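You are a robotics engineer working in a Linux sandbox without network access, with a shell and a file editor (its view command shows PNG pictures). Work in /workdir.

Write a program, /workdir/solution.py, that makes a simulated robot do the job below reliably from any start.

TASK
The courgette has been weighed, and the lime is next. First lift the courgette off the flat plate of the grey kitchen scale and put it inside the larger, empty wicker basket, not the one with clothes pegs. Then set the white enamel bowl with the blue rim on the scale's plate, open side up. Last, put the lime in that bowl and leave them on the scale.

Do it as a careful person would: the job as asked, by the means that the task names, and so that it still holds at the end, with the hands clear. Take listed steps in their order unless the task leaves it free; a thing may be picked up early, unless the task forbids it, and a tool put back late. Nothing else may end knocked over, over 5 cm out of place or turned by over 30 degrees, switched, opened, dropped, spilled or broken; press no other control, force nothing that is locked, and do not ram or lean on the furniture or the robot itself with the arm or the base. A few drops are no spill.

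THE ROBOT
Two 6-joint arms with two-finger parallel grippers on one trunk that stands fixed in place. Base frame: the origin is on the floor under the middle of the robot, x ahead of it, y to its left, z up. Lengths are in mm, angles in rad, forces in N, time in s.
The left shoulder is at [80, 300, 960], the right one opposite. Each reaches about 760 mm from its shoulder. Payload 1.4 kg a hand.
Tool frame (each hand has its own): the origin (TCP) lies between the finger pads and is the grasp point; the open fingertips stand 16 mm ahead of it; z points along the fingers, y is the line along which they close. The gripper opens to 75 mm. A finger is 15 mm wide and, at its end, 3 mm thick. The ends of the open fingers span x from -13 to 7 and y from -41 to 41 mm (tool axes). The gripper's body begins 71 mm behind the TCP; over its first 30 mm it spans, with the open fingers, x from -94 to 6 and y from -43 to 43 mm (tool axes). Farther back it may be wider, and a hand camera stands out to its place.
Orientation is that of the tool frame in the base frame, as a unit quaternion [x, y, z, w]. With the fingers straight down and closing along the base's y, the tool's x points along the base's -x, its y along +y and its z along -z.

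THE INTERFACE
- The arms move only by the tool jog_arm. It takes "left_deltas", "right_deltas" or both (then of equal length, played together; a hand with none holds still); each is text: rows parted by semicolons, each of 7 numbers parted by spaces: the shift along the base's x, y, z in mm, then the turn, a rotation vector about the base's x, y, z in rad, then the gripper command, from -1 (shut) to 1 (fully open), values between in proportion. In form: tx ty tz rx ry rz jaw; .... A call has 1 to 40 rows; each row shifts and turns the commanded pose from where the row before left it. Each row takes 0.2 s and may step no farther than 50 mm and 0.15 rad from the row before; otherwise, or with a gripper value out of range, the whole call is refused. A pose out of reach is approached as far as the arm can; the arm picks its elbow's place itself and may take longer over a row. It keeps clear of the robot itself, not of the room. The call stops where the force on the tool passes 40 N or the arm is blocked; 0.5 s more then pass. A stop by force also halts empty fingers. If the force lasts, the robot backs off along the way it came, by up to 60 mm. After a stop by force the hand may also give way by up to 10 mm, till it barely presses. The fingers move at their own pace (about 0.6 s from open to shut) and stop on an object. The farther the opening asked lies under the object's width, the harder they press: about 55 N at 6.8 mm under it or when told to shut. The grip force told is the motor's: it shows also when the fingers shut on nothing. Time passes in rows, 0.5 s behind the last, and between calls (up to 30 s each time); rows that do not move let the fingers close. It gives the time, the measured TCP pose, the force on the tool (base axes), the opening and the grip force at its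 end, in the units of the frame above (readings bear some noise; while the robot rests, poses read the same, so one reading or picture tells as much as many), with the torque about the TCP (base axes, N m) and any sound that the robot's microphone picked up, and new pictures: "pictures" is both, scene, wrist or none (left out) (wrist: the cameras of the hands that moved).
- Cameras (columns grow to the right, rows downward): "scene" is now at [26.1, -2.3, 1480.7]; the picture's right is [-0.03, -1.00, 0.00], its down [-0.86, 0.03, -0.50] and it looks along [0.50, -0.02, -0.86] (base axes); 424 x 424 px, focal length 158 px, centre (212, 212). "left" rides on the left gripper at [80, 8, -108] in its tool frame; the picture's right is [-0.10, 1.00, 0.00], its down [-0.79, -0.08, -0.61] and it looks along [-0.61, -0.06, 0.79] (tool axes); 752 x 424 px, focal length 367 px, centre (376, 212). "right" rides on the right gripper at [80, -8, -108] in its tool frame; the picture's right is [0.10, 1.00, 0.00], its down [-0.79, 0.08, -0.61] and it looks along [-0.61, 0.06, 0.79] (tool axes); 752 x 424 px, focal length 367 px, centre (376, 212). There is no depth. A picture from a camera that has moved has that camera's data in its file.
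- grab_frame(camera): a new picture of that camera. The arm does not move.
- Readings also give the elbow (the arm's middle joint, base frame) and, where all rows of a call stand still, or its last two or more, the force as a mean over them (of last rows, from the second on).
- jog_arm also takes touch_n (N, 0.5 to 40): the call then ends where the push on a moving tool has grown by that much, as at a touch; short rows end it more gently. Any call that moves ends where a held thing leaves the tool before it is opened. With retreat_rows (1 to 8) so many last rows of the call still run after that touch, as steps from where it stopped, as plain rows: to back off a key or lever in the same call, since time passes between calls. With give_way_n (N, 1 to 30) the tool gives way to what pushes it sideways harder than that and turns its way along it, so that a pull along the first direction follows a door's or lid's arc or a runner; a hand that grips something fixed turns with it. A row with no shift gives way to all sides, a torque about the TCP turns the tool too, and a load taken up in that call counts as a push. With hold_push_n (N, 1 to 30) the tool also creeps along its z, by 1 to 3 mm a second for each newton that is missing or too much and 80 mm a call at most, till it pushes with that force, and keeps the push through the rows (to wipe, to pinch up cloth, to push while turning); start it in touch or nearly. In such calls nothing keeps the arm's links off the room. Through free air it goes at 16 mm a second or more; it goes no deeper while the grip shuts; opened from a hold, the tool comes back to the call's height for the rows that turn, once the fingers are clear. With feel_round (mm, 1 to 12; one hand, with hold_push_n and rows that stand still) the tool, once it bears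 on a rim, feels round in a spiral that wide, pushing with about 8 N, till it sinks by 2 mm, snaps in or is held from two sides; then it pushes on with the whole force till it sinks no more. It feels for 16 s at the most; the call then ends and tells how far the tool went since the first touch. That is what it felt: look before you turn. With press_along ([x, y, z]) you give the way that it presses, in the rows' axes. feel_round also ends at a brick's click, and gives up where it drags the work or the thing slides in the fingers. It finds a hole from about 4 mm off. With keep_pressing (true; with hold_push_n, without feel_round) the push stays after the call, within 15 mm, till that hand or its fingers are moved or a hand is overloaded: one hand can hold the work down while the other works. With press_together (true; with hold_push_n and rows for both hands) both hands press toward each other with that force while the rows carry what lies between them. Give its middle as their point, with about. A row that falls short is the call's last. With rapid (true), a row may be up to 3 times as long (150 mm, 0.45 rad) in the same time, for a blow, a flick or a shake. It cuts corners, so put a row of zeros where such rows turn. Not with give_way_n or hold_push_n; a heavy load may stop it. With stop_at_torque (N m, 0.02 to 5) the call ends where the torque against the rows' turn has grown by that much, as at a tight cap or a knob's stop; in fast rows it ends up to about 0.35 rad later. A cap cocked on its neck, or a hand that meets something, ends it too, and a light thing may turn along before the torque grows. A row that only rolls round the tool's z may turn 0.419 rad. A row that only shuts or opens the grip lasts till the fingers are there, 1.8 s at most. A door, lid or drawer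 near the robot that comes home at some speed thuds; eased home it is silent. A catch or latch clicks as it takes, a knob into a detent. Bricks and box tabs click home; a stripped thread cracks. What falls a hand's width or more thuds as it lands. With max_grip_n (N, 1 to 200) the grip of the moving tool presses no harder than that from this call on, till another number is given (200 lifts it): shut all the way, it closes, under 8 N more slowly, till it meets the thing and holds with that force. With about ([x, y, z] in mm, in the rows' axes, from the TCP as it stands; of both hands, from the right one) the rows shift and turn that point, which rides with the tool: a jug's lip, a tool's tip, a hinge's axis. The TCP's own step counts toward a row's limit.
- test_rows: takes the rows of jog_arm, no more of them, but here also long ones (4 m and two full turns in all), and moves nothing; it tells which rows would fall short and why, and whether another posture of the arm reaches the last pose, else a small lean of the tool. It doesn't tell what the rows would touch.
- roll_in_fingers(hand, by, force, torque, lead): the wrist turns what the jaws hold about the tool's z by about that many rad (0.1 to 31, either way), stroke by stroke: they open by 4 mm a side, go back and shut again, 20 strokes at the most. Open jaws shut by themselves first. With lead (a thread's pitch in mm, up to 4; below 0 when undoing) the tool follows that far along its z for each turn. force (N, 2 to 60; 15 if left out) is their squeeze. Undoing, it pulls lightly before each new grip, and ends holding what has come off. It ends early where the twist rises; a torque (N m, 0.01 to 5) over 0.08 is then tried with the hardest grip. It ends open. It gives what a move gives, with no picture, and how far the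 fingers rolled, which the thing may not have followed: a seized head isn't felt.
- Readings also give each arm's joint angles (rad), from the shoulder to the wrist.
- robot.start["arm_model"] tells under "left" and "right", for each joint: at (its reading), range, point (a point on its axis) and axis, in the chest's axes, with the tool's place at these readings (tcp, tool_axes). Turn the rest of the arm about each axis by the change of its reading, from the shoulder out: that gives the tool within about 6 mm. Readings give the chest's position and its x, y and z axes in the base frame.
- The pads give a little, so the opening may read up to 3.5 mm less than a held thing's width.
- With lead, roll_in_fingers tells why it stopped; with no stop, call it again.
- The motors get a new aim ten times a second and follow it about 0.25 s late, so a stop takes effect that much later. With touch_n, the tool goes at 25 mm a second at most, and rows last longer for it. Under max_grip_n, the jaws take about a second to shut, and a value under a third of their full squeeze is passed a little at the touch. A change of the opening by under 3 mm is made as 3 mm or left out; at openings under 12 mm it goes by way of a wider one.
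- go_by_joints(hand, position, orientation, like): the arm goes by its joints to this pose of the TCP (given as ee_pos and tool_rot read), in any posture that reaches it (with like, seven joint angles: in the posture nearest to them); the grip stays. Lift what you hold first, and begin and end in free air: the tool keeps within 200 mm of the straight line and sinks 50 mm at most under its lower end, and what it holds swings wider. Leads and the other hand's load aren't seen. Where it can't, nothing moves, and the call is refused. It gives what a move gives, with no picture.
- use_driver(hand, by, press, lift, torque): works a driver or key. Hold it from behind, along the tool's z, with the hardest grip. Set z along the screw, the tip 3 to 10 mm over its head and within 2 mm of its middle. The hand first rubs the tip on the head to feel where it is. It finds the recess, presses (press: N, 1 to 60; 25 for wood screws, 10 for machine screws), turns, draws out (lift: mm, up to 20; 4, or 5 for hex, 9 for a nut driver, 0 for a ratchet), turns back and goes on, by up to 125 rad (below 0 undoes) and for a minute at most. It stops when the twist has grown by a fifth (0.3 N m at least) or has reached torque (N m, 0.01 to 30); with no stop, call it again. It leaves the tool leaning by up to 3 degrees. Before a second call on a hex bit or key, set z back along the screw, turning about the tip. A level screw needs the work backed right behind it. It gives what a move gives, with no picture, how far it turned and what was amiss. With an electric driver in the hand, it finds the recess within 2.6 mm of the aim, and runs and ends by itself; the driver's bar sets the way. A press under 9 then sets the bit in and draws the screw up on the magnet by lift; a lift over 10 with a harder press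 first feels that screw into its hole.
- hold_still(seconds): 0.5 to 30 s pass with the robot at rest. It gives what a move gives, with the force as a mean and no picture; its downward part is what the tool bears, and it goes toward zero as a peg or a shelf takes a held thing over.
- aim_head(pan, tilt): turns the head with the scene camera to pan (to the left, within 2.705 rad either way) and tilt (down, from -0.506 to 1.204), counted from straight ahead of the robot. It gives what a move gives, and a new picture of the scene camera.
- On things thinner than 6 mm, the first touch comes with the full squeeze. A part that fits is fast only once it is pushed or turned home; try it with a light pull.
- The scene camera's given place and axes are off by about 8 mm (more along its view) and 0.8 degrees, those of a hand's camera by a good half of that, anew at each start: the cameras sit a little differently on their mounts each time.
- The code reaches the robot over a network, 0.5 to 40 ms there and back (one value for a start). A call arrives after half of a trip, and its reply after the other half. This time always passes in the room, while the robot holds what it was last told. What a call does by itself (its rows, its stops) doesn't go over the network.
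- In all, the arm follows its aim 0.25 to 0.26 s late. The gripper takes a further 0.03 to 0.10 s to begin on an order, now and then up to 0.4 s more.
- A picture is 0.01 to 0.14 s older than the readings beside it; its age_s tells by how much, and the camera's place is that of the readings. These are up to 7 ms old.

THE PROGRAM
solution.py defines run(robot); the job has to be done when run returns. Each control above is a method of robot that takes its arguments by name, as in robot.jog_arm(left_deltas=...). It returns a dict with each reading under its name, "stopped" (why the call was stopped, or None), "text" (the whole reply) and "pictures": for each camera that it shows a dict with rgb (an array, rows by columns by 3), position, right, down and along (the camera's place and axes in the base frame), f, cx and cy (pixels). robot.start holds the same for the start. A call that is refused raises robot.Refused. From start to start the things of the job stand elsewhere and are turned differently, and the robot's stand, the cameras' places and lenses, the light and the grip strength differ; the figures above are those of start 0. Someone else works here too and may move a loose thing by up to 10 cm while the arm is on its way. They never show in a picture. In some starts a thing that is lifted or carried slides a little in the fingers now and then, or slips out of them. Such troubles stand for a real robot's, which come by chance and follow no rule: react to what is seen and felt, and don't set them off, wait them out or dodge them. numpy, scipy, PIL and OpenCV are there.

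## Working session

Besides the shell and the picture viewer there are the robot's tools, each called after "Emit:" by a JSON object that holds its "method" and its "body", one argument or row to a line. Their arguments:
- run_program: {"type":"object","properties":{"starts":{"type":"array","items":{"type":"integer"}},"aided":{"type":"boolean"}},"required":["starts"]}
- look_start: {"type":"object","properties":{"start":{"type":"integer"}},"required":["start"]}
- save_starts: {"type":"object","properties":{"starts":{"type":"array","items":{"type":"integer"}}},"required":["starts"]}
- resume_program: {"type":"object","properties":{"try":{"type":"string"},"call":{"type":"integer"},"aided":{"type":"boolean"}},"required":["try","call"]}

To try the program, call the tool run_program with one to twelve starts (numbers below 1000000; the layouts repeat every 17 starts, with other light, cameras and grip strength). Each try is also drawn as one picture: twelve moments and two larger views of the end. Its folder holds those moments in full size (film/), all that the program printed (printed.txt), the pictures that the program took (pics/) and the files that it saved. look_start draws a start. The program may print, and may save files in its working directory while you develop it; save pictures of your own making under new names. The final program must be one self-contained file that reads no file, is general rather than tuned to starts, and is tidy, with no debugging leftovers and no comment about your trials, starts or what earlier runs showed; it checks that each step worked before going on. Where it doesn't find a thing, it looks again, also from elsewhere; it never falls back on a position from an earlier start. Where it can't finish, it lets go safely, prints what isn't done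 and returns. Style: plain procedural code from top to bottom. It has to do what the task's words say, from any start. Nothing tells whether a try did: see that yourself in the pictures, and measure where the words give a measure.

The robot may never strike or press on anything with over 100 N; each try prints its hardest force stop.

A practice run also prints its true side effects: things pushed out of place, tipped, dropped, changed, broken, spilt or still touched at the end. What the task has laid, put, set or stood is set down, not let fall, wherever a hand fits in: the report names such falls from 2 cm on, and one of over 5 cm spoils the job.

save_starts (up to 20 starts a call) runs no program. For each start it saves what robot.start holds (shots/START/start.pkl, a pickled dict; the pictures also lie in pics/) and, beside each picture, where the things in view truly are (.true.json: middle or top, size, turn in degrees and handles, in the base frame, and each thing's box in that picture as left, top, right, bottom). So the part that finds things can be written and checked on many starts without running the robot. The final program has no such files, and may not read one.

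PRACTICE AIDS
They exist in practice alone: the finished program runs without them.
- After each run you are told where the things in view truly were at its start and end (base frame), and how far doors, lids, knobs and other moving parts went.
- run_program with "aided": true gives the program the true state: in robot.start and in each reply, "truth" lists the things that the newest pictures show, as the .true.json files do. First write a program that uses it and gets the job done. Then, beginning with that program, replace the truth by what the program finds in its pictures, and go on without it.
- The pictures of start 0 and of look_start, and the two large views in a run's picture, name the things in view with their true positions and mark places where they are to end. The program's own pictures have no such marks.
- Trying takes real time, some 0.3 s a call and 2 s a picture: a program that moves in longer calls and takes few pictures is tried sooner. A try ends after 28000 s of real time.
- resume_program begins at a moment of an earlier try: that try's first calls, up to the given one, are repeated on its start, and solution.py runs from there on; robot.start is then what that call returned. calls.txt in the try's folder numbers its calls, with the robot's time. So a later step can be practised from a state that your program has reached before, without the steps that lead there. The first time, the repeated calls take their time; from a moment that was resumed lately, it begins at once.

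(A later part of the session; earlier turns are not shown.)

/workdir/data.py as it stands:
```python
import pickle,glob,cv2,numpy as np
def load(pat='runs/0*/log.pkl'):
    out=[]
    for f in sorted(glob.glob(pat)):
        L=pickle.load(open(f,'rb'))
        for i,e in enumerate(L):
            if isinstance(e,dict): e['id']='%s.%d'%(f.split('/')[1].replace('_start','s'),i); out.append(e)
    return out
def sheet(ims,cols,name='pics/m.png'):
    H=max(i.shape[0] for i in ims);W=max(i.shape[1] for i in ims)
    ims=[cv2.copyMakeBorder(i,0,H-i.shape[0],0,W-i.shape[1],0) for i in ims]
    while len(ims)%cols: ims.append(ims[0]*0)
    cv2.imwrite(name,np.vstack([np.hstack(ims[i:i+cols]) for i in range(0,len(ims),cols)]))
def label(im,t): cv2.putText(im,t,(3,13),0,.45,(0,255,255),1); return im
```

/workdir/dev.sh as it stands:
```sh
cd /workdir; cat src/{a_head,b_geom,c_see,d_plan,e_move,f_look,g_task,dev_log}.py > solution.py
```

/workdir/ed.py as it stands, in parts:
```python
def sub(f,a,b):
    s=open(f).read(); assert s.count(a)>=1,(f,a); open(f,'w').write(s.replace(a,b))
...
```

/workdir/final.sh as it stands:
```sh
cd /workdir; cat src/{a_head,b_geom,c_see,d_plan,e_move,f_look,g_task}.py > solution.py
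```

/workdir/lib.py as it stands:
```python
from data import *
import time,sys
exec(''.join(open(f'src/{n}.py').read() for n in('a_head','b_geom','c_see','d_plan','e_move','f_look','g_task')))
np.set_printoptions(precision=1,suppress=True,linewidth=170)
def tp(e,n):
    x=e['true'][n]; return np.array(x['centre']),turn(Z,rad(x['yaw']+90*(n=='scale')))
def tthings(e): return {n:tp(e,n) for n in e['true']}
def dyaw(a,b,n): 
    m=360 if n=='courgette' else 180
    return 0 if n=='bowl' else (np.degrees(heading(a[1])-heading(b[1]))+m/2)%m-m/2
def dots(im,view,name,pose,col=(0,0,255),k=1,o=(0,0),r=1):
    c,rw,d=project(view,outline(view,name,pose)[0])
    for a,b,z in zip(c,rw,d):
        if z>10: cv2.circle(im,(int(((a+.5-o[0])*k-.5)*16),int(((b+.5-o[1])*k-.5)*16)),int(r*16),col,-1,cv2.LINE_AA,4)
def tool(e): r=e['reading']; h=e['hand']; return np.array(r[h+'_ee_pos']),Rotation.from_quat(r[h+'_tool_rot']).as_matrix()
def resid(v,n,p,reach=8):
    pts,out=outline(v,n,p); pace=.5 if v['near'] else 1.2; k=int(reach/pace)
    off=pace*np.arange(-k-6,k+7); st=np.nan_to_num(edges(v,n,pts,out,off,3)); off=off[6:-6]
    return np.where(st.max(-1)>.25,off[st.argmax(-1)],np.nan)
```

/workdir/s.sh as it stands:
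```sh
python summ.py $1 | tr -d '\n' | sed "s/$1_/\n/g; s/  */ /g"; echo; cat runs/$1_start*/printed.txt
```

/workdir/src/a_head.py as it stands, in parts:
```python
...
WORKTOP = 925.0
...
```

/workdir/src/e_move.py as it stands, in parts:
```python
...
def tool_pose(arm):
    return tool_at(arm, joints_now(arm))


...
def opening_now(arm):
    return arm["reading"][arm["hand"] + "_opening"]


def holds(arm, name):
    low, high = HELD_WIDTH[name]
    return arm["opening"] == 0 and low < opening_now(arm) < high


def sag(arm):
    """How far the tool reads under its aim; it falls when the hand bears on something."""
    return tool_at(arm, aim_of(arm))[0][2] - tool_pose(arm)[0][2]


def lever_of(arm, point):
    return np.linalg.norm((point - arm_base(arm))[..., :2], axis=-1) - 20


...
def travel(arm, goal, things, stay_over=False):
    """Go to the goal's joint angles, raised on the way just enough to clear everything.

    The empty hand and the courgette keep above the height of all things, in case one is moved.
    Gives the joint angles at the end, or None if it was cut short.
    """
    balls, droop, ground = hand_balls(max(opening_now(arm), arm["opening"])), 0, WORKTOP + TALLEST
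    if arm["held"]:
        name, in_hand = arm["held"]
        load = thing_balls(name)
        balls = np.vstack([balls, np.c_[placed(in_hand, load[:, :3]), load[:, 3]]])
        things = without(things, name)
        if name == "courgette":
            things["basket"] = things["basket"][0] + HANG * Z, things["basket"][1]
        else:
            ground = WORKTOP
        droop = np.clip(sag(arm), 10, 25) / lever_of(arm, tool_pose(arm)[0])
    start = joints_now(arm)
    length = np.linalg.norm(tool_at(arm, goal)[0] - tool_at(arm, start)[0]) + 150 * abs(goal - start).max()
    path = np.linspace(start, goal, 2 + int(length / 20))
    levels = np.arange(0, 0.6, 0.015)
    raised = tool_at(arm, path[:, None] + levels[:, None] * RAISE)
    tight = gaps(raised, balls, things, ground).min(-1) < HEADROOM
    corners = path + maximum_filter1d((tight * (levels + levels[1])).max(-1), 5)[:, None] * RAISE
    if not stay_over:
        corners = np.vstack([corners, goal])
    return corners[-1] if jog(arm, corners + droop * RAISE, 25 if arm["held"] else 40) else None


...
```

```bash
cd /workdir; cp /tmp/d0.py src/d_plan.py; cat > e1.py <<'E'
from ed import *
sub(M,'''        else:
            ground = WORKTOP
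        droop = np.clip(sag(arm), 10, 25) / lever_of(arm, tool_pose(arm)[0])
''','''        droop, ground = np.clip(sag(arm), 10, 25) / lever_of(arm, tool_pose(arm)[0]), WORKTOP
''')
sub(M,'''    The empty hand and the courgette keep above the height of all things, in case one is moved.
''','''    An empty hand keeps above the height of all things, in case one is moved meanwhile.
''')
sub(M,'''    return arm["opening"] == 0 and low < opening_now(arm) < high
''','''    return low < opening_now(arm) < high and arm["reading"][arm["hand"] + "_gripper_force"] > 4
''')
E
python e1.py; grep -n "holds(" src/*.py | cut -c1-140; grep -h "set_fingers<let_go\|slide<pick\|pick<move" runs/02[348]*/log.txt | grep -o "op [0-9.]* [0-9]*" | awk '{print $3}' | sort -n | uniq -c;  grep -h "lift<pick\|set_fingers<pick" runs/0[12]*/log.txt | grep -o "op [0-9.]* [0-9]*" | awk '{print $3}' | sort -n | uniq -c | head -5
```

```text
src/e_move.py:42:def holds(arm, name):
src/g_task.py:66:    if holds(arm, name):
src/g_task.py:69:    if holds(arm, name):
src/g_task.py:100:        if not holds(arm, name) or height < 2 - deepest or free_sag - sag(arm) > (11 if height < 10 else 20):
src/g_task.py:110:    if over is None or not holds(arm, name):
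src/g_task.py:113:    return target if holds(arm, name) else None
src/g_task.py:120:        if not holds(arm, name):
src/g_task.py:138:        if holds(arm, name) and height < 20 + 10 * refusals:
src/g_task.py:149:    if holds(arm, name) and not put(arm, name, things, things[name]) and holds(arm, name):
    306 0
      1 0
      3 10
      3 11
      2 12
      5 13
```

```bash
cd /workdir; rm -rf src_v8; cp -r src src_v8; bash final.sh; awk 'length>116' solution.py; wc -l solution.py; python - <<'E'
import ast,re
s=open('solution.py').read(); t=ast.parse(s)
names=[n.name for n in t.body if isinstance(n,ast.FunctionDef)]+[x.id for n in t.body if isinstance(n,ast.Assign) for x in ast.walk(n) if isinstance(x,ast.Name) and isinstance(x.ctx,ast.Store)]+[a.asname or a.name for n in t.body if isinstance(n,(ast.Import,ast.ImportFrom)) for a in n.names]
print('unused',[n for n in set(names) if len(re.findall(r'\b'+n+r'\b',s))<2])
for f in t.body:
    if isinstance(f,ast.FunctionDef):
        st={x.id for x in ast.walk(f) if isinstance(x,ast.Name) and isinstance(x.ctx,ast.Store)}|{a.arg for a in f.args.args}
        ld={x.id for x in ast.walk(f) if isinstance(x,ast.Name) and isinstance(x.ctx,ast.Load)}
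        if st-ld-{'_'}: print(f.name,st-ld-{'_'})
print(re.findall(r'open\(|pickle|truth|print\(.*',s))
E
sed -n '/^def line_up/,/^def between_pads/p' solution.py
```

```text
1304 solution.py
unused []
['print(f"Not done: the {name} is not {\'on\' if name == \'bowl\' else \'in\'} the {goal}.")']
def line_up(arm, name, things, grasp, wary):
    """Come up to a thing in stages, looking at each. Gives the corrected grasp, or None.

    If wary, the hand first stops high up, and goes on only while the basket stays in its place.
    """
    arm["opening"], distance = OPENING[name], LOOK_FAR
    if wary:
        over = travel(arm, joints_for(arm, backed_off(grasp, distance))[0], things, stay_over=True)
        if over is None or is_gone(arm, "basket", things):
            return None
    for _ in range(7):
        stand = backed_off(grasp, distance)
        if distance == LOOK_FAR:
            if travel(arm, joints_for(arm, stand)[0], things) is None:
                return None
        else:
            if not slide(arm, stand):
                return None
            settle(arm, joints_for(arm, stand)[0], [3, 3, 5])
        if wary and is_gone(arm, "basket", things):
            return None
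        before, planned = things[name], as_read(arm, grasp)
        moved = check_from_head(arm, name, things) == "moved"
        seen = check_from_hand(arm, name, things)
        grasp = follow(arm, name, grasp, before, things) if seen or moved else None
        if grasp is None:
            return None
        change = np.linalg.norm(as_read(arm, grasp)[0] - planned[0])
        if not seen or change > 40 or angle_between(as_read(arm, grasp)[1], planned[1]) > rad(17):
            if distance == LOOK_NEAR:
                slide(arm, backed_off(tool_pose(arm), LOOK_FAR - LOOK_NEAR))
            distance = LOOK_FAR
        elif distance == LOOK_NEAR and change < 14:
            return grasp
        else:
            distance = LOOK_NEAR
    return None


def between_pads(name, in_hand):
```

```bash
cd /workdir; bash dev.sh
```

```text
(no output)
```

Emit:
{"method": "run_program", "body": {
  "starts": [5001,5003,5005,5007,5010,5013,5015,5019,5025,5028,5034,5036]
}}

```text
start 5001: the program ran to its end; ended at 198 s after 103 calls; force stops 0; side effects: none; picture: runs/029_start5001/film.png
truly, at the start (base frame, mm): courgette middle [550.0, -95.0, 966.0], turned -90.0 degrees; mending basket middle [545.0, -411.0, 965.0], turned 160.0 degrees; enamel bowl middle [494.0, 330.0, 961.0], turned 106.0 degrees; kitchen scale pan top [558.0, -95.0, 943.0], turned -90.0 degrees; lime middle [608.0, 78.0, 948.0], turned 118.0 degrees; kitchen scale middle [540.0, -95.0, 934.0], turned -90.0 degrees; rechargeable cell middle [561.0, 591.0, 932.0], turned -89.0 degrees; card laundry ticket middle [710.0, 310.0, 925.0], turned -90.0 degrees; cells drawer middle [717.0, 295.0, 772.0], slid to 0.0 (shut 0.0, open 460.0); pegs drawer middle [717.0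, -360.0, 772.0], slid to 0.2 (shut 0.0, open 460.0); laundry pod middle [734.0, -170.0, 933.0], turned -76.0 degrees
truly, at the end (base frame, mm): courgette middle [548.0, -407.0, 954.0], turned -172.0 degrees; mending basket middle [546.0, -411.0, 965.0], turned 160.0 degrees; enamel bowl middle [558.0, -93.0, 979.0], turned 76.0 degrees; kitchen scale pan top [558.0, -95.0, 943.0], turned -90.0 degrees; lime middle [572.0, -108.0, 970.0], turned 127.0 degrees; rechargeable cell middle [511.0, 591.0, 932.0], turned -96.0 degrees; leak alarm middle [533.0, 750.0, 938.0], turned -90.0 degrees; rechargeable cell middle [561.0, 591.0, 932.0], turned -89.0 degrees
truly, parts that move: cells drawer slides from 0 (shut) to 460 (open) mm: 0 at the start, 0 to 0 on the way, 0 at the end; pegs drawer slides from 0 (shut) to 460 (open) mm: 0.2 at the start, 0.2 to 0.2 on the way, 0.2 at the end; peg leg ck turns from 0 (shut) to 17 (open) degrees: -0 at the start, -0 to -0 on the way, -0 at the end; peg leg cn turns from 0 (shut) to 17 (open) degrees: -0 at the start, -0 to -0 on the way, -0 at the end; peg leg cl turns from 0 (shut) to 17 (open) degrees: -0 at the start, -0 to -0 on the way, -0 at the end; peg leg co turns from 0 (shut) to 17 (open) degrees: -0 at the start, -0 to -0 on the way, -0 at the end; kitchen scale tare button slides from 0 (shut) to 2 (open) mm: -0 at the start, -0 to -0 on the way, -0 at the end; moisture meter switch turns from 0 (shut) to 36 (open) degrees: -0 at the start, -0 to -0 on the way, -0 at the end

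start 5003: the program ran to its end; ended at 190 s after 109 calls; force stops 0; side effects: none; picture: runs/029_start5003/film.png
truly, at the start (base frame, mm): courgette middle [585.0, 0.0, 966.0], turned -90.0 degrees; mending basket middle [549.0, -360.0, 965.0], turned 12.0 degrees; enamel bowl middle [500.0, 366.0, 961.0], turned -11.0 degrees; kitchen scale pan top [593.0, 0.0, 943.0], turned -90.0 degrees; lime middle [550.0, 176.0, 948.0], turned 0.0 degrees; rechargeable cell middle [511.0, 641.0, 932.0], turned -96.0 degrees; kitchen scale middle [575.0, 0.0, 934.0], turned -90.0 degrees; card laundry ticket middle [710.0, 360.0, 925.0], turned -90.0 degrees; pegs drawer middle [717.0, -310.0, 772.0], slid to 0.2 (shut 0.0, open 460.0); cells drawer middle [717.0, 345.0, 772.0], slid to 0.0 (shut 0.0, open 460.0); rechargeable cell middle [561.0, 641.0, 932.0], turned -89.0 degrees
truly, at the end (base frame, mm): courgette middle [551.0, -366.0, 955.0], turned -137.0 degrees; mending basket middle [549.0, -360.0, 965.0], turned 12.0 degrees; enamel bowl middle [600.0, -1.0, 979.0], turned -12.0 degrees; kitchen scale pan top [593.0, 0.0, 943.0], turned -90.0 degrees; lime middle [623.0, -14.0, 970.0], turned -28.0 degrees; rechargeable cell middle [511.0, 641.0, 932.0], turned -96.0 degrees; rechargeable cell middle [561.0, 641.0, 932.0], turned -89.0 degrees; leak alarm middle [533.0, 800.0, 938.0], turned -90.0 degrees
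truly, parts that move: pegs drawer slides from 0 (shut) to 460 (open) mm: 0.2 at the start, 0.2 to 0.2 on the way, 0.2 at the end; cells drawer slides from 0 (shut) to 460 (open) mm: 0 at the start, 0 to 0 on the way, 0 at the end; peg leg ck turns from 0 (shut) to 17 (open) degrees: -0 at the start, -0 to -0 on the way, -0 at the end; peg leg cn turns from 0 (shut) to 17 (open) degrees: -0 at the start, -0 to -0 on the way, -0 at the end; peg leg cl turns from 0 (shut) to 17 (open) degrees: -0 at the start, -0 to -0 on the way, -0 at the end; peg leg co turns from 0 (shut) to 17 (open) degrees: -0 at the start, -0 to -0 on the way, -0 at the end; peg leg cm turns from 0 (shut) to 17 (open) degrees: -0 at the start, -0 to -0 on the way, -0 at the end; kitchen scale tare button slides from 0 (shut) to 2 (open) mm: -0 at the start, -0 to -0 on the way, -0 at the end

start 5005: the program ran to its end; ended at 228 s after 84 calls; force stops 0; side effects: none; picture: runs/029_start5005/film.png
truly, at the start (base frame, mm): courgette middle [550.0, -123.0, 966.0], turned -90.0 degrees; mending basket middle [546.0, -450.0, 965.0], turned -62.0 degrees; enamel bowl middle [567.0, 308.0, 961.0], turned -79.0 degrees; kitchen scale pan top [558.0, -123.0, 943.0], turned -90.0 degrees; lime middle [499.0, 135.0, 948.0], turned 146.0 degrees; kitchen scale middle [540.0, -123.0, 934.0], turned -90.0 degrees; rechargeable cell middle [561.0, 591.0, 932.0], turned -89.0 degrees; cells drawer middle [717.0, 295.0, 772.0], slid to 0.0 (shut 0.0, open 460.0); pegs drawer middle [717.0, -360.0, 772.0], slid to 0.2 (shut 0.0, open 460.0); laundry pod middle [734.0, -170.0, 933.0], turned -76.0 degrees
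truly, at the end (base frame, mm): courgette middle [550.0, -123.0, 966.0], turned -90.0 degrees; mending basket middle [534.0, -538.0, 965.0], turned -62.0 degrees; enamel bowl middle [567.0, 308.0, 961.0], turned -79.0 degrees; kitchen scale pan top [558.0, -123.0, 943.0], turned -90.0 degrees; lime middle [499.0, 135.0, 948.0], turned 146.0 degrees; rechargeable cell middle [511.0, 591.0, 932.0], turned -96.0 degrees; rechargeable cell middle [561.0, 591.0, 932.0], turned -89.0 degrees; leak alarm middle [533.0, 750.0, 938.0], turned -90.0 degrees
truly, parts that move: cells drawer slides from 0 (shut) to 460 (open) mm: 0 at the start, 0 to 0 on the way, 0 at the end; pegs drawer slides from 0 (shut) to 460 (open) mm: 0.2 at the start, 0.2 to 0.2 on the way, 0.2 at the end; kitchen scale tare button slides from 0 (shut) to 2 (open) mm: -0 at the start, -0 to -0 on the way, -0 at the end; peg leg cn turns from 0 (shut) to 17 (open) degrees: -0 at the start, -0 to -0 on the way, -0 at the end; peg leg ck turns from 0 (shut) to 17 (open) degrees: -0 at the start, -0 to -0 on the way, -0 at the end; peg leg co turns from 0 (shut) to 17 (open) degrees: -0 at the start, -0 to -0 on the way, -0 at the end; peg leg cl turns from 0 (shut) to 17 (open) degrees: -0 at the start, -0 to -0 on the way, -0 at the end
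Not done: the courgette is not in the basket.
Not done: the bowl is not on the scale.
Not done: the lime is not in the bowl.

start 5007: the program ran to its end; ended at 501 s after 204 calls; force stops 0; side effects: none; picture: runs/029_start5007/film.png
truly, at the start (base frame, mm): courgette middle [550.0, -120.0, 966.0], turned -90.0 degrees; mending basket middle [534.0, -430.0, 965.0], turned -21.0 degrees; enamel bowl middle [512.0, 291.0, 961.0], turned 173.0 degrees; kitchen scale pan top [558.0, -120.0, 943.0], turned -90.0 degrees; lime middle [555.0, 88.0, 948.0], turned 136.0 degrees; kitchen scale middle [540.0, -120.0, 934.0], turned -90.0 degrees; rechargeable cell middle [561.0, 591.0, 932.0], turned -89.0 degrees; card laundry ticket middle [710.0, 310.0, 925.0], turned -90.0 degrees; cells drawer middle [717.0, 295.0, 772.0], slid to 0.0 (shut 0.0, open 460.0); pegs drawer middle [717.0, -360.0, 772.0], slid to 0.2 (shut 0.0, open 460.0)
truly, at the end (base frame, mm): courgette middle [547.0, -434.0, 954.0], turned -175.0 degrees; mending basket middle [544.0, -430.0, 965.0], turned -21.0 degrees; enamel bowl middle [609.0, 84.0, 984.0], turned 138.0 degrees; kitchen scale pan top [558.0, -120.0, 943.0], turned -90.0 degrees; lime middle [554.0, 87.0, 948.0], turned 137.0 degrees
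truly, parts that move: cells drawer slides from 0 (shut) to 460 (open) mm: 0 at the start, 0 to 0 on the way, 0 at the end; pegs drawer slides from 0 (shut) to 460 (open) mm: 0.2 at the start, 0.2 to 0.2 on the way, 0.2 at the end; kitchen scale tare button slides from 0 (shut) to 2 (open) mm: -0 at the start, -0 to -0 on the way, -0 at the end; peg leg cn turns from 0 (shut) to 17 (open) degrees: -0 at the start, -0 to -0 on the way, -0 at the end; peg leg ck turns from 0 (shut) to 17 (open) degrees: -0 at the start, -0 to -0 on the way, -0 at the end; peg leg co turns from 0 (shut) to 17 (open) degrees: -0 at the start, -0 to -0 on the way, -0 at the end; peg leg cl turns from 0 (shut) to 17 (open) degrees: -0 at the start, -0 to -0 on the way, -0 at the end; moisture meter switch turns from 0 (shut) to 36 (open) degrees: -0 at the start, -0 to -0 on the way, -0 at the end
Not done: the bowl is not on the scale.
Not done: the lime is not in the bowl.

start 5010: the program ran to its end; ended at 190 s after 107 calls; force stops 0; side effects: none; picture: runs/029_start5010/film.png
truly, at the start (base frame, mm): courgette middle [500.0, -21.0, 966.0], turned -90.0 degrees; mending basket middle [506.0, -352.0, 965.0], turned -19.0 degrees; enamel bowl middle [504.0, 432.0, 961.0], turned 26.0 degrees; kitchen scale pan top [508.0, -21.0, 943.0], turned -90.0 degrees; lime middle [414.0, 169.0, 948.0], turned 179.0 degrees; kitchen scale middle [490.0, -21.0, 934.0], turned -90.0 degrees; card laundry ticket middle [660.0, 310.0, 925.0], turned -90.0 degrees; laundry pod middle [684.0, -170.0, 933.0], turned -76.0 degrees; cells drawer middle [667.0, 295.0, 772.0], slid to 0.0 (shut 0.0, open 460.0); pegs drawer middle [667.0, -360.0, 772.0], slid to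 0.2 (shut 0.0, open 460.0); leak alarm middle [483.0, 750.0, 938.0], turned -90.0 degrees; card laundry ticket middle [720.0, 310.0, 925.0], turned -95.0 degrees
truly, at the end (base frame, mm): courgette middle [510.0, -370.0, 954.0], turned -169.0 degrees; mending basket middle [507.0, -351.0, 965.0], turned -19.0 degrees; enamel bowl middle [518.0, -31.0, 979.0], turned 33.0 degrees; kitchen scale pan top [508.0, -21.0, 943.0], turned -90.0 degrees; lime middle [531.0, -48.0, 970.0], turned 153.0 degrees; rechargeable cell middle [461.0, 591.0, 932.0], turned -96.0 degrees; leak alarm middle [483.0, 750.0, 938.0], turned -90.0 degrees; rechargeable cell middle [511.0, 591.0, 932.0], turned -89.0 degrees
truly, parts that move: cells drawer slides from 0 (shut) to 460 (open) mm: 0 at the start, 0 to 0 on the way, 0 at the end; pegs drawer slides from 0 (shut) to 460 (open) mm: 0.2 at the start, 0.2 to 0.2 on the way, 0.2 at the end; kitchen scale tare button slides from 0 (shut) to 2 (open) mm: -0 at the start, -0 to -0 on the way, -0 at the end; peg leg ck turns from 0 (shut) to 17 (open) degrees: -0 at the start, -0 to -0 on the way, -0 at the end; peg leg cn turns from 0 (shut) to 17 (open) degrees: -0 at the start, -0 to -0 on the way, -0 at the end; peg leg cl turns from 0 (shut) to 17 (open) degrees: -0 at the start, -0 to -0 on the way, -0 at the end; moisture meter switch turns from 0 (shut) to 36 (open) degrees: -0 at the start, -0 to -0 on the way, -0 at the end; peg leg co turns from 0 (shut) to 17 (open) degrees: -0 at the start, -0 to -0 on the way, -0 at the end

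start 5013: the program ran to its end; ended at 188 s after 106 calls; force stops 0; side effects: none; picture: runs/029_start5013/film.png
truly, at the start (base frame, mm): courgette middle [500.0, -22.0, 966.0], turned -90.0 degrees; mending basket middle [494.0, -342.0, 965.0], turned -155.0 degrees; enamel bowl middle [507.0, 420.0, 961.0], turned 60.0 degrees; kitchen scale pan top [508.0, -22.0, 943.0], turned -90.0 degrees; lime middle [465.0, 156.0, 948.0], turned 62.0 degrees; card laundry ticket middle [660.0, 410.0, 925.0], turned -90.0 degrees; kitchen scale middle [490.0, -22.0, 934.0], turned -90.0 degrees; card laundry ticket middle [720.0, 410.0, 925.0], turned -95.0 degrees
truly, at the end (base frame, mm): courgette middle [503.0, -343.0, 955.0], turned -124.0 degrees; mending basket middle [495.0, -342.0, 965.0], turned -156.0 degrees; enamel bowl middle [523.0, -27.0, 979.0], turned 60.0 degrees; kitchen scale pan top [508.0, -22.0, 943.0], turned -90.0 degrees; lime middle [530.0, -27.0, 970.0], turned 59.0 degrees; rechargeable cell middle [511.0, 691.0, 932.0], turned -89.0 degrees; yellow duster middle [533.0, -811.0, 926.0], its own corners [[414.0, -731.0, 926.0], [449.0, -925.0, 926.0], [645.0, -890.0, 926.0], [610.0, -696.0, 926.0]], 100% lying open
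truly, parts that move: peg leg cn turns from 0 (shut) to 17 (open) degrees: -0 at the start, -0 to -0 on the way, -0 at the end; peg leg ck turns from 0 (shut) to 17 (open) degrees: -0 at the start, -0 to -0 on the way, -0 at the end; peg leg co turns from 0 (shut) to 17 (open) degrees: -0 at the start, -0 to -0 on the way, -0 at the end; peg leg cl turns from 0 (shut) to 17 (open) degrees: -0 at the start, -0 to -0 on the way, -0 at the end; pegs drawer slides from 0 (shut) to 460 (open) mm: 0.2 at the start, 0.2 to 0.2 on the way, 0.2 at the end; kitchen scale tare button slides from 0 (shut) to 2 (open) mm: -0 at the start, -0 to -0 on the way, -0 at the end; moisture meter switch turns from 0 (shut) to 36 (open) degrees: -0 at the start, -0 to -0 on the way, -0 at the end; cells drawer slides from 0 (shut) to 460 (open) mm: 0 at the start, 0 to 0 on the way, 0 at the end

start 5015: the program ran to its end; ended at 188 s after 104 calls; force stops 0; side effects: none; picture: runs/029_start5015/film.png
truly, at the start (base frame, mm): courgette middle [550.0, -59.0, 966.0], turned -90.0 degrees; mending basket middle [551.0, -457.0, 965.0], turned -32.0 degrees; enamel bowl middle [531.0, 295.0, 961.0], turned -26.0 degrees; kitchen scale pan top [558.0, -59.0, 943.0], turned -90.0 degrees; lime middle [510.0, 100.0, 948.0], turned 39.0 degrees; kitchen scale middle [540.0, -59.0, 934.0], turned -90.0 degrees; card laundry ticket middle [710.0, 360.0, 925.0], turned -90.0 degrees; pegs drawer middle [717.0, -310.0, 772.0], slid to 0.2 (shut 0.0, open 460.0); rechargeable cell middle [561.0, 641.0, 932.0], turned -89.0 degrees; cells drawer middle [717.0, 345.0, 772.0], slid to 0.0 (shut 0.0, open 460.0)
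truly, at the end (base frame, mm): courgette middle [557.0, -462.0, 954.0], turned -56.0 degrees; mending basket middle [551.0, -457.0, 965.0], turned -32.0 degrees; enamel bowl middle [564.0, -58.0, 979.0], turned -30.0 degrees; kitchen scale pan top [558.0, -59.0, 943.0], turned -90.0 degrees; lime middle [580.0, -52.0, 970.0], turned 43.0 degrees; rechargeable cell middle [511.0, 641.0, 932.0], turned -96.0 degrees; rechargeable cell middle [561.0, 641.0, 932.0], turned -89.0 degrees
truly, parts that move: pegs drawer slides from 0 (shut) to 460 (open) mm: 0.2 at the start, 0.2 to 0.2 on the way, 0.2 at the end; cells drawer slides from 0 (shut) to 460 (open) mm: 0 at the start, 0 to 0 on the way, 0 at the end; peg leg cn turns from 0 (shut) to 17 (open) degrees: -0 at the start, -0 to -0 on the way, -0 at the end; peg leg ck turns from 0 (shut) to 17 (open) degrees: -0 at the start, -0 to -0 on the way, -0 at the end; peg leg co turns from 0 (shut) to 17 (open) degrees: -0 at the start, -0 to -0 on the way, -0 at the end; peg leg cl turns from 0 (shut) to 17 (open) degrees: -0 at the start, -0 to -0 on the way, -0 at the end; kitchen scale tare button slides from 0 (shut) to 2 (open) mm: -0 at the start, -0 to -0 on the way, -0 at the end; moisture meter switch turns from 0 (shut) to 36 (open) degrees: -0 at the start, -0 to -0 on the way, -0 at the end

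start 5019: the program ran to its end; ended at 185 s after 105 calls; force stops 0; side effects: none; picture: runs/029_start5019/film.png
truly, at the start (base frame, mm): courgette middle [600.0, -34.0, 966.0], turned -90.0 degrees; mending basket middle [558.0, -346.0, 965.0], turned 79.0 degrees; enamel bowl middle [614.0, 368.0, 961.0], turned 152.0 degrees; kitchen scale pan top [608.0, -34.0, 943.0], turned -90.0 degrees; lime middle [612.0, 117.0, 948.0], turned 160.0 degrees; card laundry ticket middle [760.0, 260.0, 925.0], turned -90.0 degrees; kitchen scale middle [590.0, -34.0, 934.0], turned -90.0 degrees; cells drawer middle [767.0, 245.0, 772.0], slid to 0.0 (shut 0.0, open 460.0); card laundry ticket middle [820.0, 260.0, 925.0], turned -95.0 degrees; leak alarm middle [583.0, 700.0, 938.0], turned -90.0 degrees; laundry pod middle [639.0, -313.0, 583.0], turned -90.0 degrees
truly, at the end (base frame, mm): courgette middle [556.0, -347.0, 954.0], turned -127.0 degrees; mending basket middle [558.0, -346.0, 965.0], turned 79.0 degrees; enamel bowl middle [613.0, -33.0, 979.0], turned 146.0 degrees; kitchen scale pan top [608.0, -34.0, 943.0], turned -90.0 degrees; lime middle [611.0, -42.0, 970.0], turned 143.0 degrees; rechargeable cell middle [561.0, 541.0, 932.0], turned -96.0 degrees
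truly, parts that move: cells drawer slides from 0 (shut) to 460 (open) mm: 0 at the start, 0 to 0 on the way, 0 at the end; peg leg ck turns from 0 (shut) to 17 (open) degrees: -0 at the start, -0 to -0 on the way, -0 at the end; peg leg cl turns from 0 (shut) to 17 (open) degrees: -0 at the start, -0 to -0 on the way, -0 at the end; peg leg cn turns from 0 (shut) to 17 (open) degrees: -0 at the start, -0 to -0 on the way, -0 at the end; kitchen scale tare button slides from 0 (shut) to 2 (open) mm: -0 at the start, -0 to -0 on the way, -0 at the end; pegs drawer slides from 0 (shut) to 460 (open) mm: 0.2 at the start, 0.2 to 0.2 on the way, 0.2 at the end; pods drawer slides from 0 (shut) to 460 (open) mm: 0 at the start, 0 to 0 on the way, 0 at the end; moisture meter switch turns from 0 (shut) to 36 (open) degrees: -0 at the start, -0 to -0 on the way, -0 at the end

start 5025: the program ran to its end; ended at 203 s after 109 calls; force stops 0; side effects: none; picture: runs/029_start5025/film.png
truly, at the start (base frame, mm): courgette middle [600.0, 2.0, 966.0], turned -90.0 degrees; mending basket middle [612.0, -251.0, 965.0], turned -96.0 degrees; enamel bowl middle [588.0, 349.0, 961.0], turned -48.0 degrees; kitchen scale pan top [608.0, 2.0, 943.0], turned -90.0 degrees; lime middle [557.0, 171.0, 948.0], turned 82.0 degrees; kitchen scale middle [590.0, 2.0, 934.0], turned -90.0 degrees; card laundry ticket middle [760.0, 310.0, 925.0], turned -90.0 degrees; cells drawer middle [767.0, 295.0, 772.0], slid to 0.0 (shut 0.0, open 460.0); pegs drawer middle [767.0, -360.0, 772.0], slid to 0.2 (shut 0.0, open 460.0); card laundry ticket middle [820.0, 310.0, 925.0], turned -95.0 degrees
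truly, at the end (base frame, mm): courgette middle [617.0, -245.0, 957.0], turned -58.0 degrees; mending basket middle [612.0, -251.0, 965.0], turned -96.0 degrees; enamel bowl middle [608.0, 7.0, 979.0], turned -56.0 degrees; kitchen scale pan top [608.0, 2.0, 943.0], turned -90.0 degrees; lime middle [637.0, -5.0, 970.0], turned 8.0 degrees; rechargeable cell middle [561.0, 591.0, 932.0], turned -96.0 degrees
truly, parts that move: cells drawer slides from 0 (shut) to 460 (open) mm: 0 at the start, 0 to 0 on the way, 0 at the end; pegs drawer slides from 0 (shut) to 460 (open) mm: 0.2 at the start, 0.2 to 0.2 on the way, 0.2 at the end; kitchen scale tare button slides from 0 (shut) to 2 (open) mm: -0 at the start, -0 to -0 on the way, -0 at the end; moisture meter switch turns from 0 (shut) to 36 (open) degrees: -0 at the start, -0 to -0 on the way, -0 at the end; peg leg cn turns from 0 (shut) to 17 (open) degrees: -0 at the start, -0 to -0 on the way, -0 at the end; pods drawer slides from 0 (shut) to 460 (open) mm: 0 at the start, 0 to 0 on the way, 0 at the end; tealights drawer slides from 0 (shut) to 460 (open) mm: 0 at the start, 0 to 0 on the way, 0 at the end

start 5028: the program ran to its end; ended at 211 s after 109 calls; force stops 0; side effects: none; picture: runs/029_start5028/film.png
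truly, at the start (base frame, mm): courgette middle [600.0, 21.0, 966.0], turned -90.0 degrees; mending basket middle [584.0, -340.0, 965.0], turned -54.0 degrees; enamel bowl middle [600.0, 353.0, 961.0], turned -87.0 degrees; kitchen scale pan top [608.0, 21.0, 943.0], turned -90.0 degrees; lime middle [574.0, 178.0, 948.0], turned -51.0 degrees; kitchen scale middle [590.0, 21.0, 934.0], turned -90.0 degrees; card laundry ticket middle [760.0, 310.0, 925.0], turned -90.0 degrees; cells drawer middle [767.0, 295.0, 772.0], slid to 0.0 (shut 0.0, open 460.0); card laundry ticket middle [820.0, 310.0, 925.0], turned -95.0 degrees
truly, at the end (base frame, mm): courgette middle [593.0, -346.0, 954.0], turned -82.0 degrees; mending basket middle [584.0, -341.0, 965.0], turned -54.0 degrees; enamel bowl middle [605.0, 20.0, 979.0], turned -90.0 degrees; kitchen scale pan top [608.0, 21.0, 943.0], turned -90.0 degrees; lime middle [637.0, 21.0, 970.0], turned -48.0 degrees; rechargeable cell middle [561.0, 591.0, 932.0], turned -96.0 degrees
truly, parts that move: cells drawer slides from 0 (shut) to 460 (open) mm: 0 at the start, 0 to 0 on the way, 0 at the end; pegs drawer slides from 0 (shut) to 460 (open) mm: 0.2 at the start, 0.2 to 0.2 on the way, 0.2 at the end; peg leg ck turns from 0 (shut) to 17 (open) degrees: -0 at the start, -0 to -0 on the way, -0 at the end; peg leg cn turns from 0 (shut) to 17 (open) degrees: -0 at the start, -0 to -0 on the way, -0 at the end; peg leg cl turns from 0 (shut) to 17 (open) degrees: -0 at the start, -0 to -0 on the way, -0 at the end; kitchen scale tare button slides from 0 (shut) to 2 (open) mm: -0 at the start, -0 to -0 on the way, -0 at the end; pods drawer slides from 0 (shut) to 460 (open) mm: 0 at the start, 0 to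 0 on the way, 0 at the end; moisture meter switch turns from 0 (shut) to 36 (open) degrees: -0 at the start, -0 to -0 on the way, -0 at the end

start 5034: the program ran to its end; ended at 208 s after 113 calls; force stops 0; side effects: none; picture: runs/029_start5034/film.png
truly, at the start (base frame, mm): courgette middle [650.0, 43.0, 966.0], turned -90.0 degrees; mending basket middle [635.0, -298.0, 965.0], turned 30.0 degrees; enamel bowl middle [676.0, 450.0, 961.0], turned 3.0 degrees; kitchen scale pan top [658.0, 43.0, 943.0], turned -90.0 degrees; lime middle [546.0, 179.0, 948.0], turned -113.0 degrees; kitchen scale middle [640.0, 43.0, 934.0], turned -90.0 degrees; card laundry ticket middle [810.0, 360.0, 925.0], turned -90.0 degrees; rechargeable cell middle [661.0, 641.0, 932.0], turned -89.0 degrees; cells drawer middle [817.0, 345.0, 772.0], slid to 0.0 (shut 0.0, open 460.0)
truly, at the end (base frame, mm): courgette middle [643.0, -304.0, 956.0], turned -117.0 degrees; mending basket middle [636.0, -298.0, 965.0], turned 31.0 degrees; enamel bowl middle [659.0, 52.0, 979.0], turned 13.0 degrees; kitchen scale pan top [658.0, 43.0, 943.0], turned -90.0 degrees; lime middle [694.0, 40.0, 970.0], turned -87.0 degrees
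truly, parts that move: cells drawer slides from 0 (shut) to 460 (open) mm: 0 at the start, 0 to 0 on the way, 0 at the end; peg leg co turns from 0 (shut) to 17 (open) degrees: -0 at the start, -0 to -0 on the way, -0 at the end; pegs drawer slides from 0 (shut) to 460 (open) mm: 0.2 at the start, 0.2 to 0.2 on the way, 0.2 at the end; kitchen scale tare button slides from 0 (shut) to 2 (open) mm: -0 at the start, -0 to -0 on the way, -0 at the end; moisture meter switch turns from 0 (shut) to 36 (open) degrees: -0 at the start, -0 to -0 on the way, -0 at the end; pods drawer slides from 0 (shut) to 460 (open) mm: 0 at the start, 0 to 0 on the way, 0 at the end; peg leg ck turns from 0 (shut) to 17 (open) degrees: -0 at the start, -0 to -0 on the way, -0 at the end; peg leg cn turns from 0 (shut) to 17 (open) degrees: -0 at the start, -0 to -0 on the way, -0 at the end

start 5036: the program ran to its end; ended at 191 s after 110 calls; force stops 0; side effects: none; picture: runs/029_start5036/film.png
truly, at the start (base frame, mm): courgette middle [600.0, -34.0, 966.0], turned -90.0 degrees; mending basket middle [558.0, -346.0, 965.0], turned 79.0 degrees; enamel bowl middle [614.0, 368.0, 961.0], turned 152.0 degrees; kitchen scale pan top [608.0, -34.0, 943.0], turned -90.0 degrees; lime middle [612.0, 117.0, 948.0], turned 160.0 degrees; card laundry ticket middle [760.0, 260.0, 925.0], turned -90.0 degrees; kitchen scale middle [590.0, -34.0, 934.0], turned -90.0 degrees; cells drawer middle [767.0, 245.0, 772.0], slid to 0.0 (shut 0.0, open 460.0); card laundry ticket middle [820.0, 260.0, 925.0], turned -95.0 degrees; leak alarm middle [583.0, 700.0, 938.0], turned -90.0 degrees
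truly, at the end (base frame, mm): courgette middle [561.0, -350.0, 954.0], turned -127.0 degrees; mending basket middle [558.0, -346.0, 965.0], turned 79.0 degrees; enamel bowl middle [610.0, -30.0, 979.0], turned 149.0 degrees; kitchen scale pan top [608.0, -34.0, 943.0], turned -90.0 degrees; lime middle [623.0, -37.0, 970.0], turned 178.0 degrees; rechargeable cell middle [561.0, 541.0, 932.0], turned -96.0 degrees
truly, parts that move: cells drawer slides from 0 (shut) to 460 (open) mm: 0 at the start, 0 to 0 on the way, 0 at the end; peg leg ck turns from 0 (shut) to 17 (open) degrees: -0 at the start, -0 to -0 on the way, -0 at the end; peg leg cn turns from 0 (shut) to 17 (open) degrees: -0 at the start, -0 to -0 on the way, -0 at the end; peg leg cl turns from 0 (shut) to 17 (open) degrees: -0 at the start, -0 to -0 on the way, -0 at the end; peg leg co turns from 0 (shut) to 17 (open) degrees: -0 at the start, -0 to -0 on the way, -0 at the end; kitchen scale tare button slides from 0 (shut) to 2 (open) mm: -0 at the start, -0 to -0 on the way, -0 at the end; pegs drawer slides from 0 (shut) to 460 (open) mm: 0.2 at the start, 0.2 to 0.2 on the way, 0.2 at the end; pods drawer slides from 0 (shut) to 460 (open) mm: 0 at the start, 0 to 0 on the way, 0 at the end
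```

```bash
cd /workdir; bash s.sh 029
```

```text
start5001 co: op40.9 unseen low5 rel L[546 -414 954]0.80 bo: op2.9 low2 rel li: op44.5 low-4 rel
start5003 co: op41.2 unseen low-3 rel L[542 -358 954]0.49 bo: op8.6 low3 rel li: op44.2 low-4 rel
start5005 co: unseen unseen co: unseen SURPRISE sc SURPRISE co noplan co: unseen SURPRISE co moved-co unseen unseen co: unseen unseen co: unseen unseen co: unseen unseen co: unseen unseen
start5007 co: op40.2 unseen low-5 rel L[563 -440 954]0.47 bo: op2.8 STOP(travel the held thing left t) rel bo: op2.8 STOP(travel the held thing left t) rel
start5010 co: op40.6 unseen low5 rel L[509 -363 954]0.49 bo: op2.6 low6 rel li: op44.1 low-1 rel
start5013 co: op41.2 unseen low-2 rel L[504 -328 954]0.60 bo: op2.8 low3 rel li: op45.4 low-4 rel
start5015 co: op40.6 unseen low8 rel L[555 -458 954]0.66 bo: op2.8 low5 rel li: op44.4 low-11 rel
start5019 co: op40.0 low6 rel L[572 -338 954]0.57 bo: op2.7 low4 rel li: op43.7 low-2 rel
start5025 co: op40.4 low8 rel L[604 -238 954]0.64 bo: op4.8 low5 rel li: op45.6 low-10 rel
start5028 co: op41.3 low8 rel L[589 -327 954]0.66 bo: op2.6 low4 rel li: op43.9 low-6 rel
start5034 co: op40.6 unseen low7 rel L[630 -315 954]0.48 bo: moved-bo op3.6 low3 rel li: op48.7 low2 rel
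start5036 co: op42.1 low5 rel L[564 -363 954]0.49 bo: op2.7 low-1 rel li: op47.2 low-2 rel
Not done: the courgette is not in the basket.
Not done: the bowl is not on the scale.
Not done: the lime is not in the bowl.
Not done: the bowl is not on the scale.
Not done: the lime is not in the bowl.
```

```bash
cd /workdir; cut -c1-150 runs/029_start5005/log.txt | sed -n 7,52p | grep -v "plan .* inf" | grep -v "^    true"; python show.py 029s5005.1 029s5005.2 029s5005.6 029s5005.9
```

```text
SURVEY ba[523 -454 965] bo[548 282 960] sc[520 -137 934] co[527 -135 966] li[481 115 948]
=== move courgette
  plan right courgette 5.3 [528 -129 966] tilt 23 lean -12 slant  20
  CHOSE 5.3 right 
 26.4 r travel<go_over 22 [455 -462 1124] lag [-2 0 3] op 75.0 0  
    near head ba[526 -461 961] y117 t0 agr 0.74 mer 0.73
    near hand sc[473 -117 926] y2 t4 agr 0.22 mer 0.19
    near hand ba[551 -432 985] y117 t4 agr 0.24 mer 0.02
    hand False bias [-6 -1 -12 -27 -10 -15] ba[511 -447 965] bo[537 281 960] sc[508 -133 934] co[516 -131 966] li[471 116 948]
  plan right courgette 4.2 [516 -126 967] tilt 21 lean -15 slant  15
 32.4 r travel<line_up 10 [495 -149 1059] lag [2 -4 2] op 75.0 0  
    near head ba[501 -475 982] y91 t0 agr 0.15 mer 0.08
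 34.6 r travel<line_up 3 [496 -146 1044] lag [0 -2 7] op 75.0 0  
    near head ba[496 -482 987] y118 t0 agr 0.22 mer 0.10
    near head co[520 -133 963] y-91 t0 agr 0.36 mer 0.22
    near hand sc[494 -117 944] y-0 t2 agr 0.25 mer 0.15
    near hand co[537 -132 983] y-92 t3 agr 0.21 mer -0.01
    hand False bias [-6 -1 -12 -27 -10 -15] ba[511 -447 965] bo[537 281 960] sc[508 -133 934] co[516 -131 966] li[471 116 948]
 42.8 r travel<park 24 [152 -624 1088] lag [2 1 -1] op 75.0 0  
SURVEY ba[500 -532 965] bo[537 281 960] sc[508 -134 934] co[516 -130 966] li[470 115 948]
=== move courgette
  plan right courgette 9.5 [516 -124 966] tilt 23 lean -12 slant  20
  CHOSE 9.5 right 
 55.6 r travel<go_over 20 [428 -510 1118] lag [-3 0 0] op 75.0 0  
    near head ba[506 -543 959] y116 t0 agr 0.49 mer 0.48
    near hand sc[506 -148 923] y0 t1 agr 0.12 mer 0.11
    near hand ba[511 -554 1015] y117 t6 agr 0.23 mer 0.06
    hand False bias [-6 -1 -12 -27 -10 -15] ba[500 -532 965] bo[537 281 960] sc[508 -134 934] co[516 -130 966] li[470 115 948]
  plan right courgette 9.5 [516 -124 966] tilt 23 lean -12 slant  20
 62.1 r travel<line_up 11 [496 -153 1058] lag [-1 -2 3] op 75.0 0  
    near head ba[501 -529 961] y121 t0 agr 0.32 mer 0.29
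 64.4 r travel<line_up 3 [501 -150 1039] lag [1 0 4] op 75.0 0  
    near head ba[503 -534 957] y120 t0 agr 0.37 mer 0.31
    near head co[520 -133 966] y-89 t0 agr 0.38 mer 0.24
    near hand sc[527 -163 977] y-1 t5 agr 0.26 mer 0.18
    SURPRISE scale
    near hand co[571 -107 964] y-94 t3 agr 0.49 mer 0.46
    SURPRISE courgette
    hand True bias [-1 9 0 -27 -1 -24] ba[493 -528 965] bo[531 280 960] sc[518 -159 960] co[568 -113 962] li[464 115 948]
  follow None
 73.5 r travel<park 24 [151 -625 1087] lag [1 0 -2] op 75.0 0  
```

View /workdir/pics/m.png

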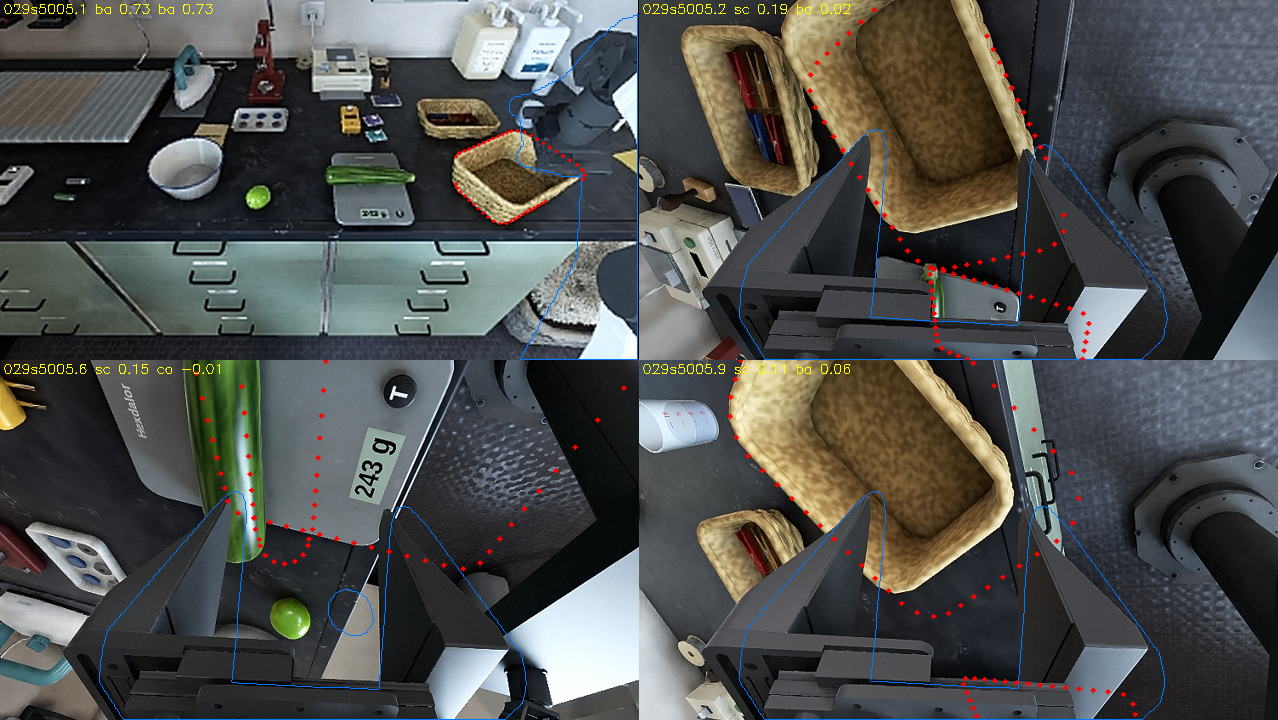

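```bash
cd /workdir; grep -n -A200 "=== move bowl" runs/029_start5007/log.txt | cut -d- -f2- | grep -E "SURVEY|===|STOP|grip|lift<pick|CHOSE|follow|any " | cut -c1-150 | head -26; python - <<'E'
from lib import *
L=load('runs/029_start5007/log.pkl'); S=[i for i,e in enumerate(L) if e['who']=='survey']; print(S[:6],len(L))
import show
a=[L[i] for i in S[2:4]]; hv=[e for e in L[S[3]:] if e['kind']=='close'][:8]
ims=[cv2.resize(e['pic']['rgb'][160:290,110:340,::-1],(640,360),interpolation=cv2.INTER_CUBIC) for e in a]+[cv2.resize(e['pic']['rgb'][...,::-1],(640,360)) for e in hv[1:3]]
sheet(ims,2)
E
```

```text
71:=== move bowl
  CHOSE 12.9 left 
  follow [440 318 976] tilt 21 lean -20 slant  -5
  follow [440 317 976] tilt 21 lean -20 slant  -5
120.8 l lift<pick 7 [432 315 1002] lag [-6 1 -15] op 2.8 30  
    grip bo[500 294 991] y0 t4 dip4 in hand [-6 -60 39] was [-4 -58 41] turned 2 mer 0.51 0.53 
123.3 l travel<hover 20 [485 218 1054] lag [0 0 0] op 0.0 39  STOP stopped in row 7 (left hand): the held thing left the tool; the comman
SURVEY ba[549 -439 965] bo[541 223 960] sc[541 -126 934] co[563 -439 954] li[557 86 948]
104:=== move bowl
  CHOSE 11.9 left 
  follow [463 235 976] tilt 21 lean -20 slant  -5
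  follow [462 234 976] tilt 21 lean -20 slant  -5
156.9 l lift<pick 7 [453 234 1002] lag [-8 1 -17] op 2.8 30  
    grip bo[523 232 990] y0 t4 dip3 in hand [-14 -59 37] was [-4 -58 41] turned 2 mer 0.59 0.57 
159.7 l travel<hover 17 [499 51 1066] lag [0 0 0] op 0.0 39  STOP stopped in row 10 (left hand): the held thing left the tool; the comma
    any head bo[765 588 964] y-0 t0 agr 0.62 mer 0.43
    any head bo[758 583 969] y-0 t0 agr 0.56 mer 0.35
    any head bo[642 84 967] y0 t0 agr 0.60 mer 0.40
    any hand bo[360 -660 960] y0 t0 agr 0.00 mer 0.00
    any hand bo[360 -660 960] y0 t0 agr 0.00 mer 0.00
    any hand bo[360 -660 960] y0 t0 agr 0.00 mer 0.00
    any hand bo[360 -660 960] y0 t0 agr 0.00 mer 0.00
    any hand bo[360 -660 960] y0 t0 agr 0.00 mer 0.00
    any hand bo[360 -660 960] y0 t0 agr 0.00 mer 0.00
SURVEY ba[549 -439 965] sc[540 -127 934] co[563 -440 954] li[550 82 948]
    any head bo[756 582 970] y0 t0 agr 0.60 mer 0.41
[0, 13, 23, 31, 32, 33] 85
```

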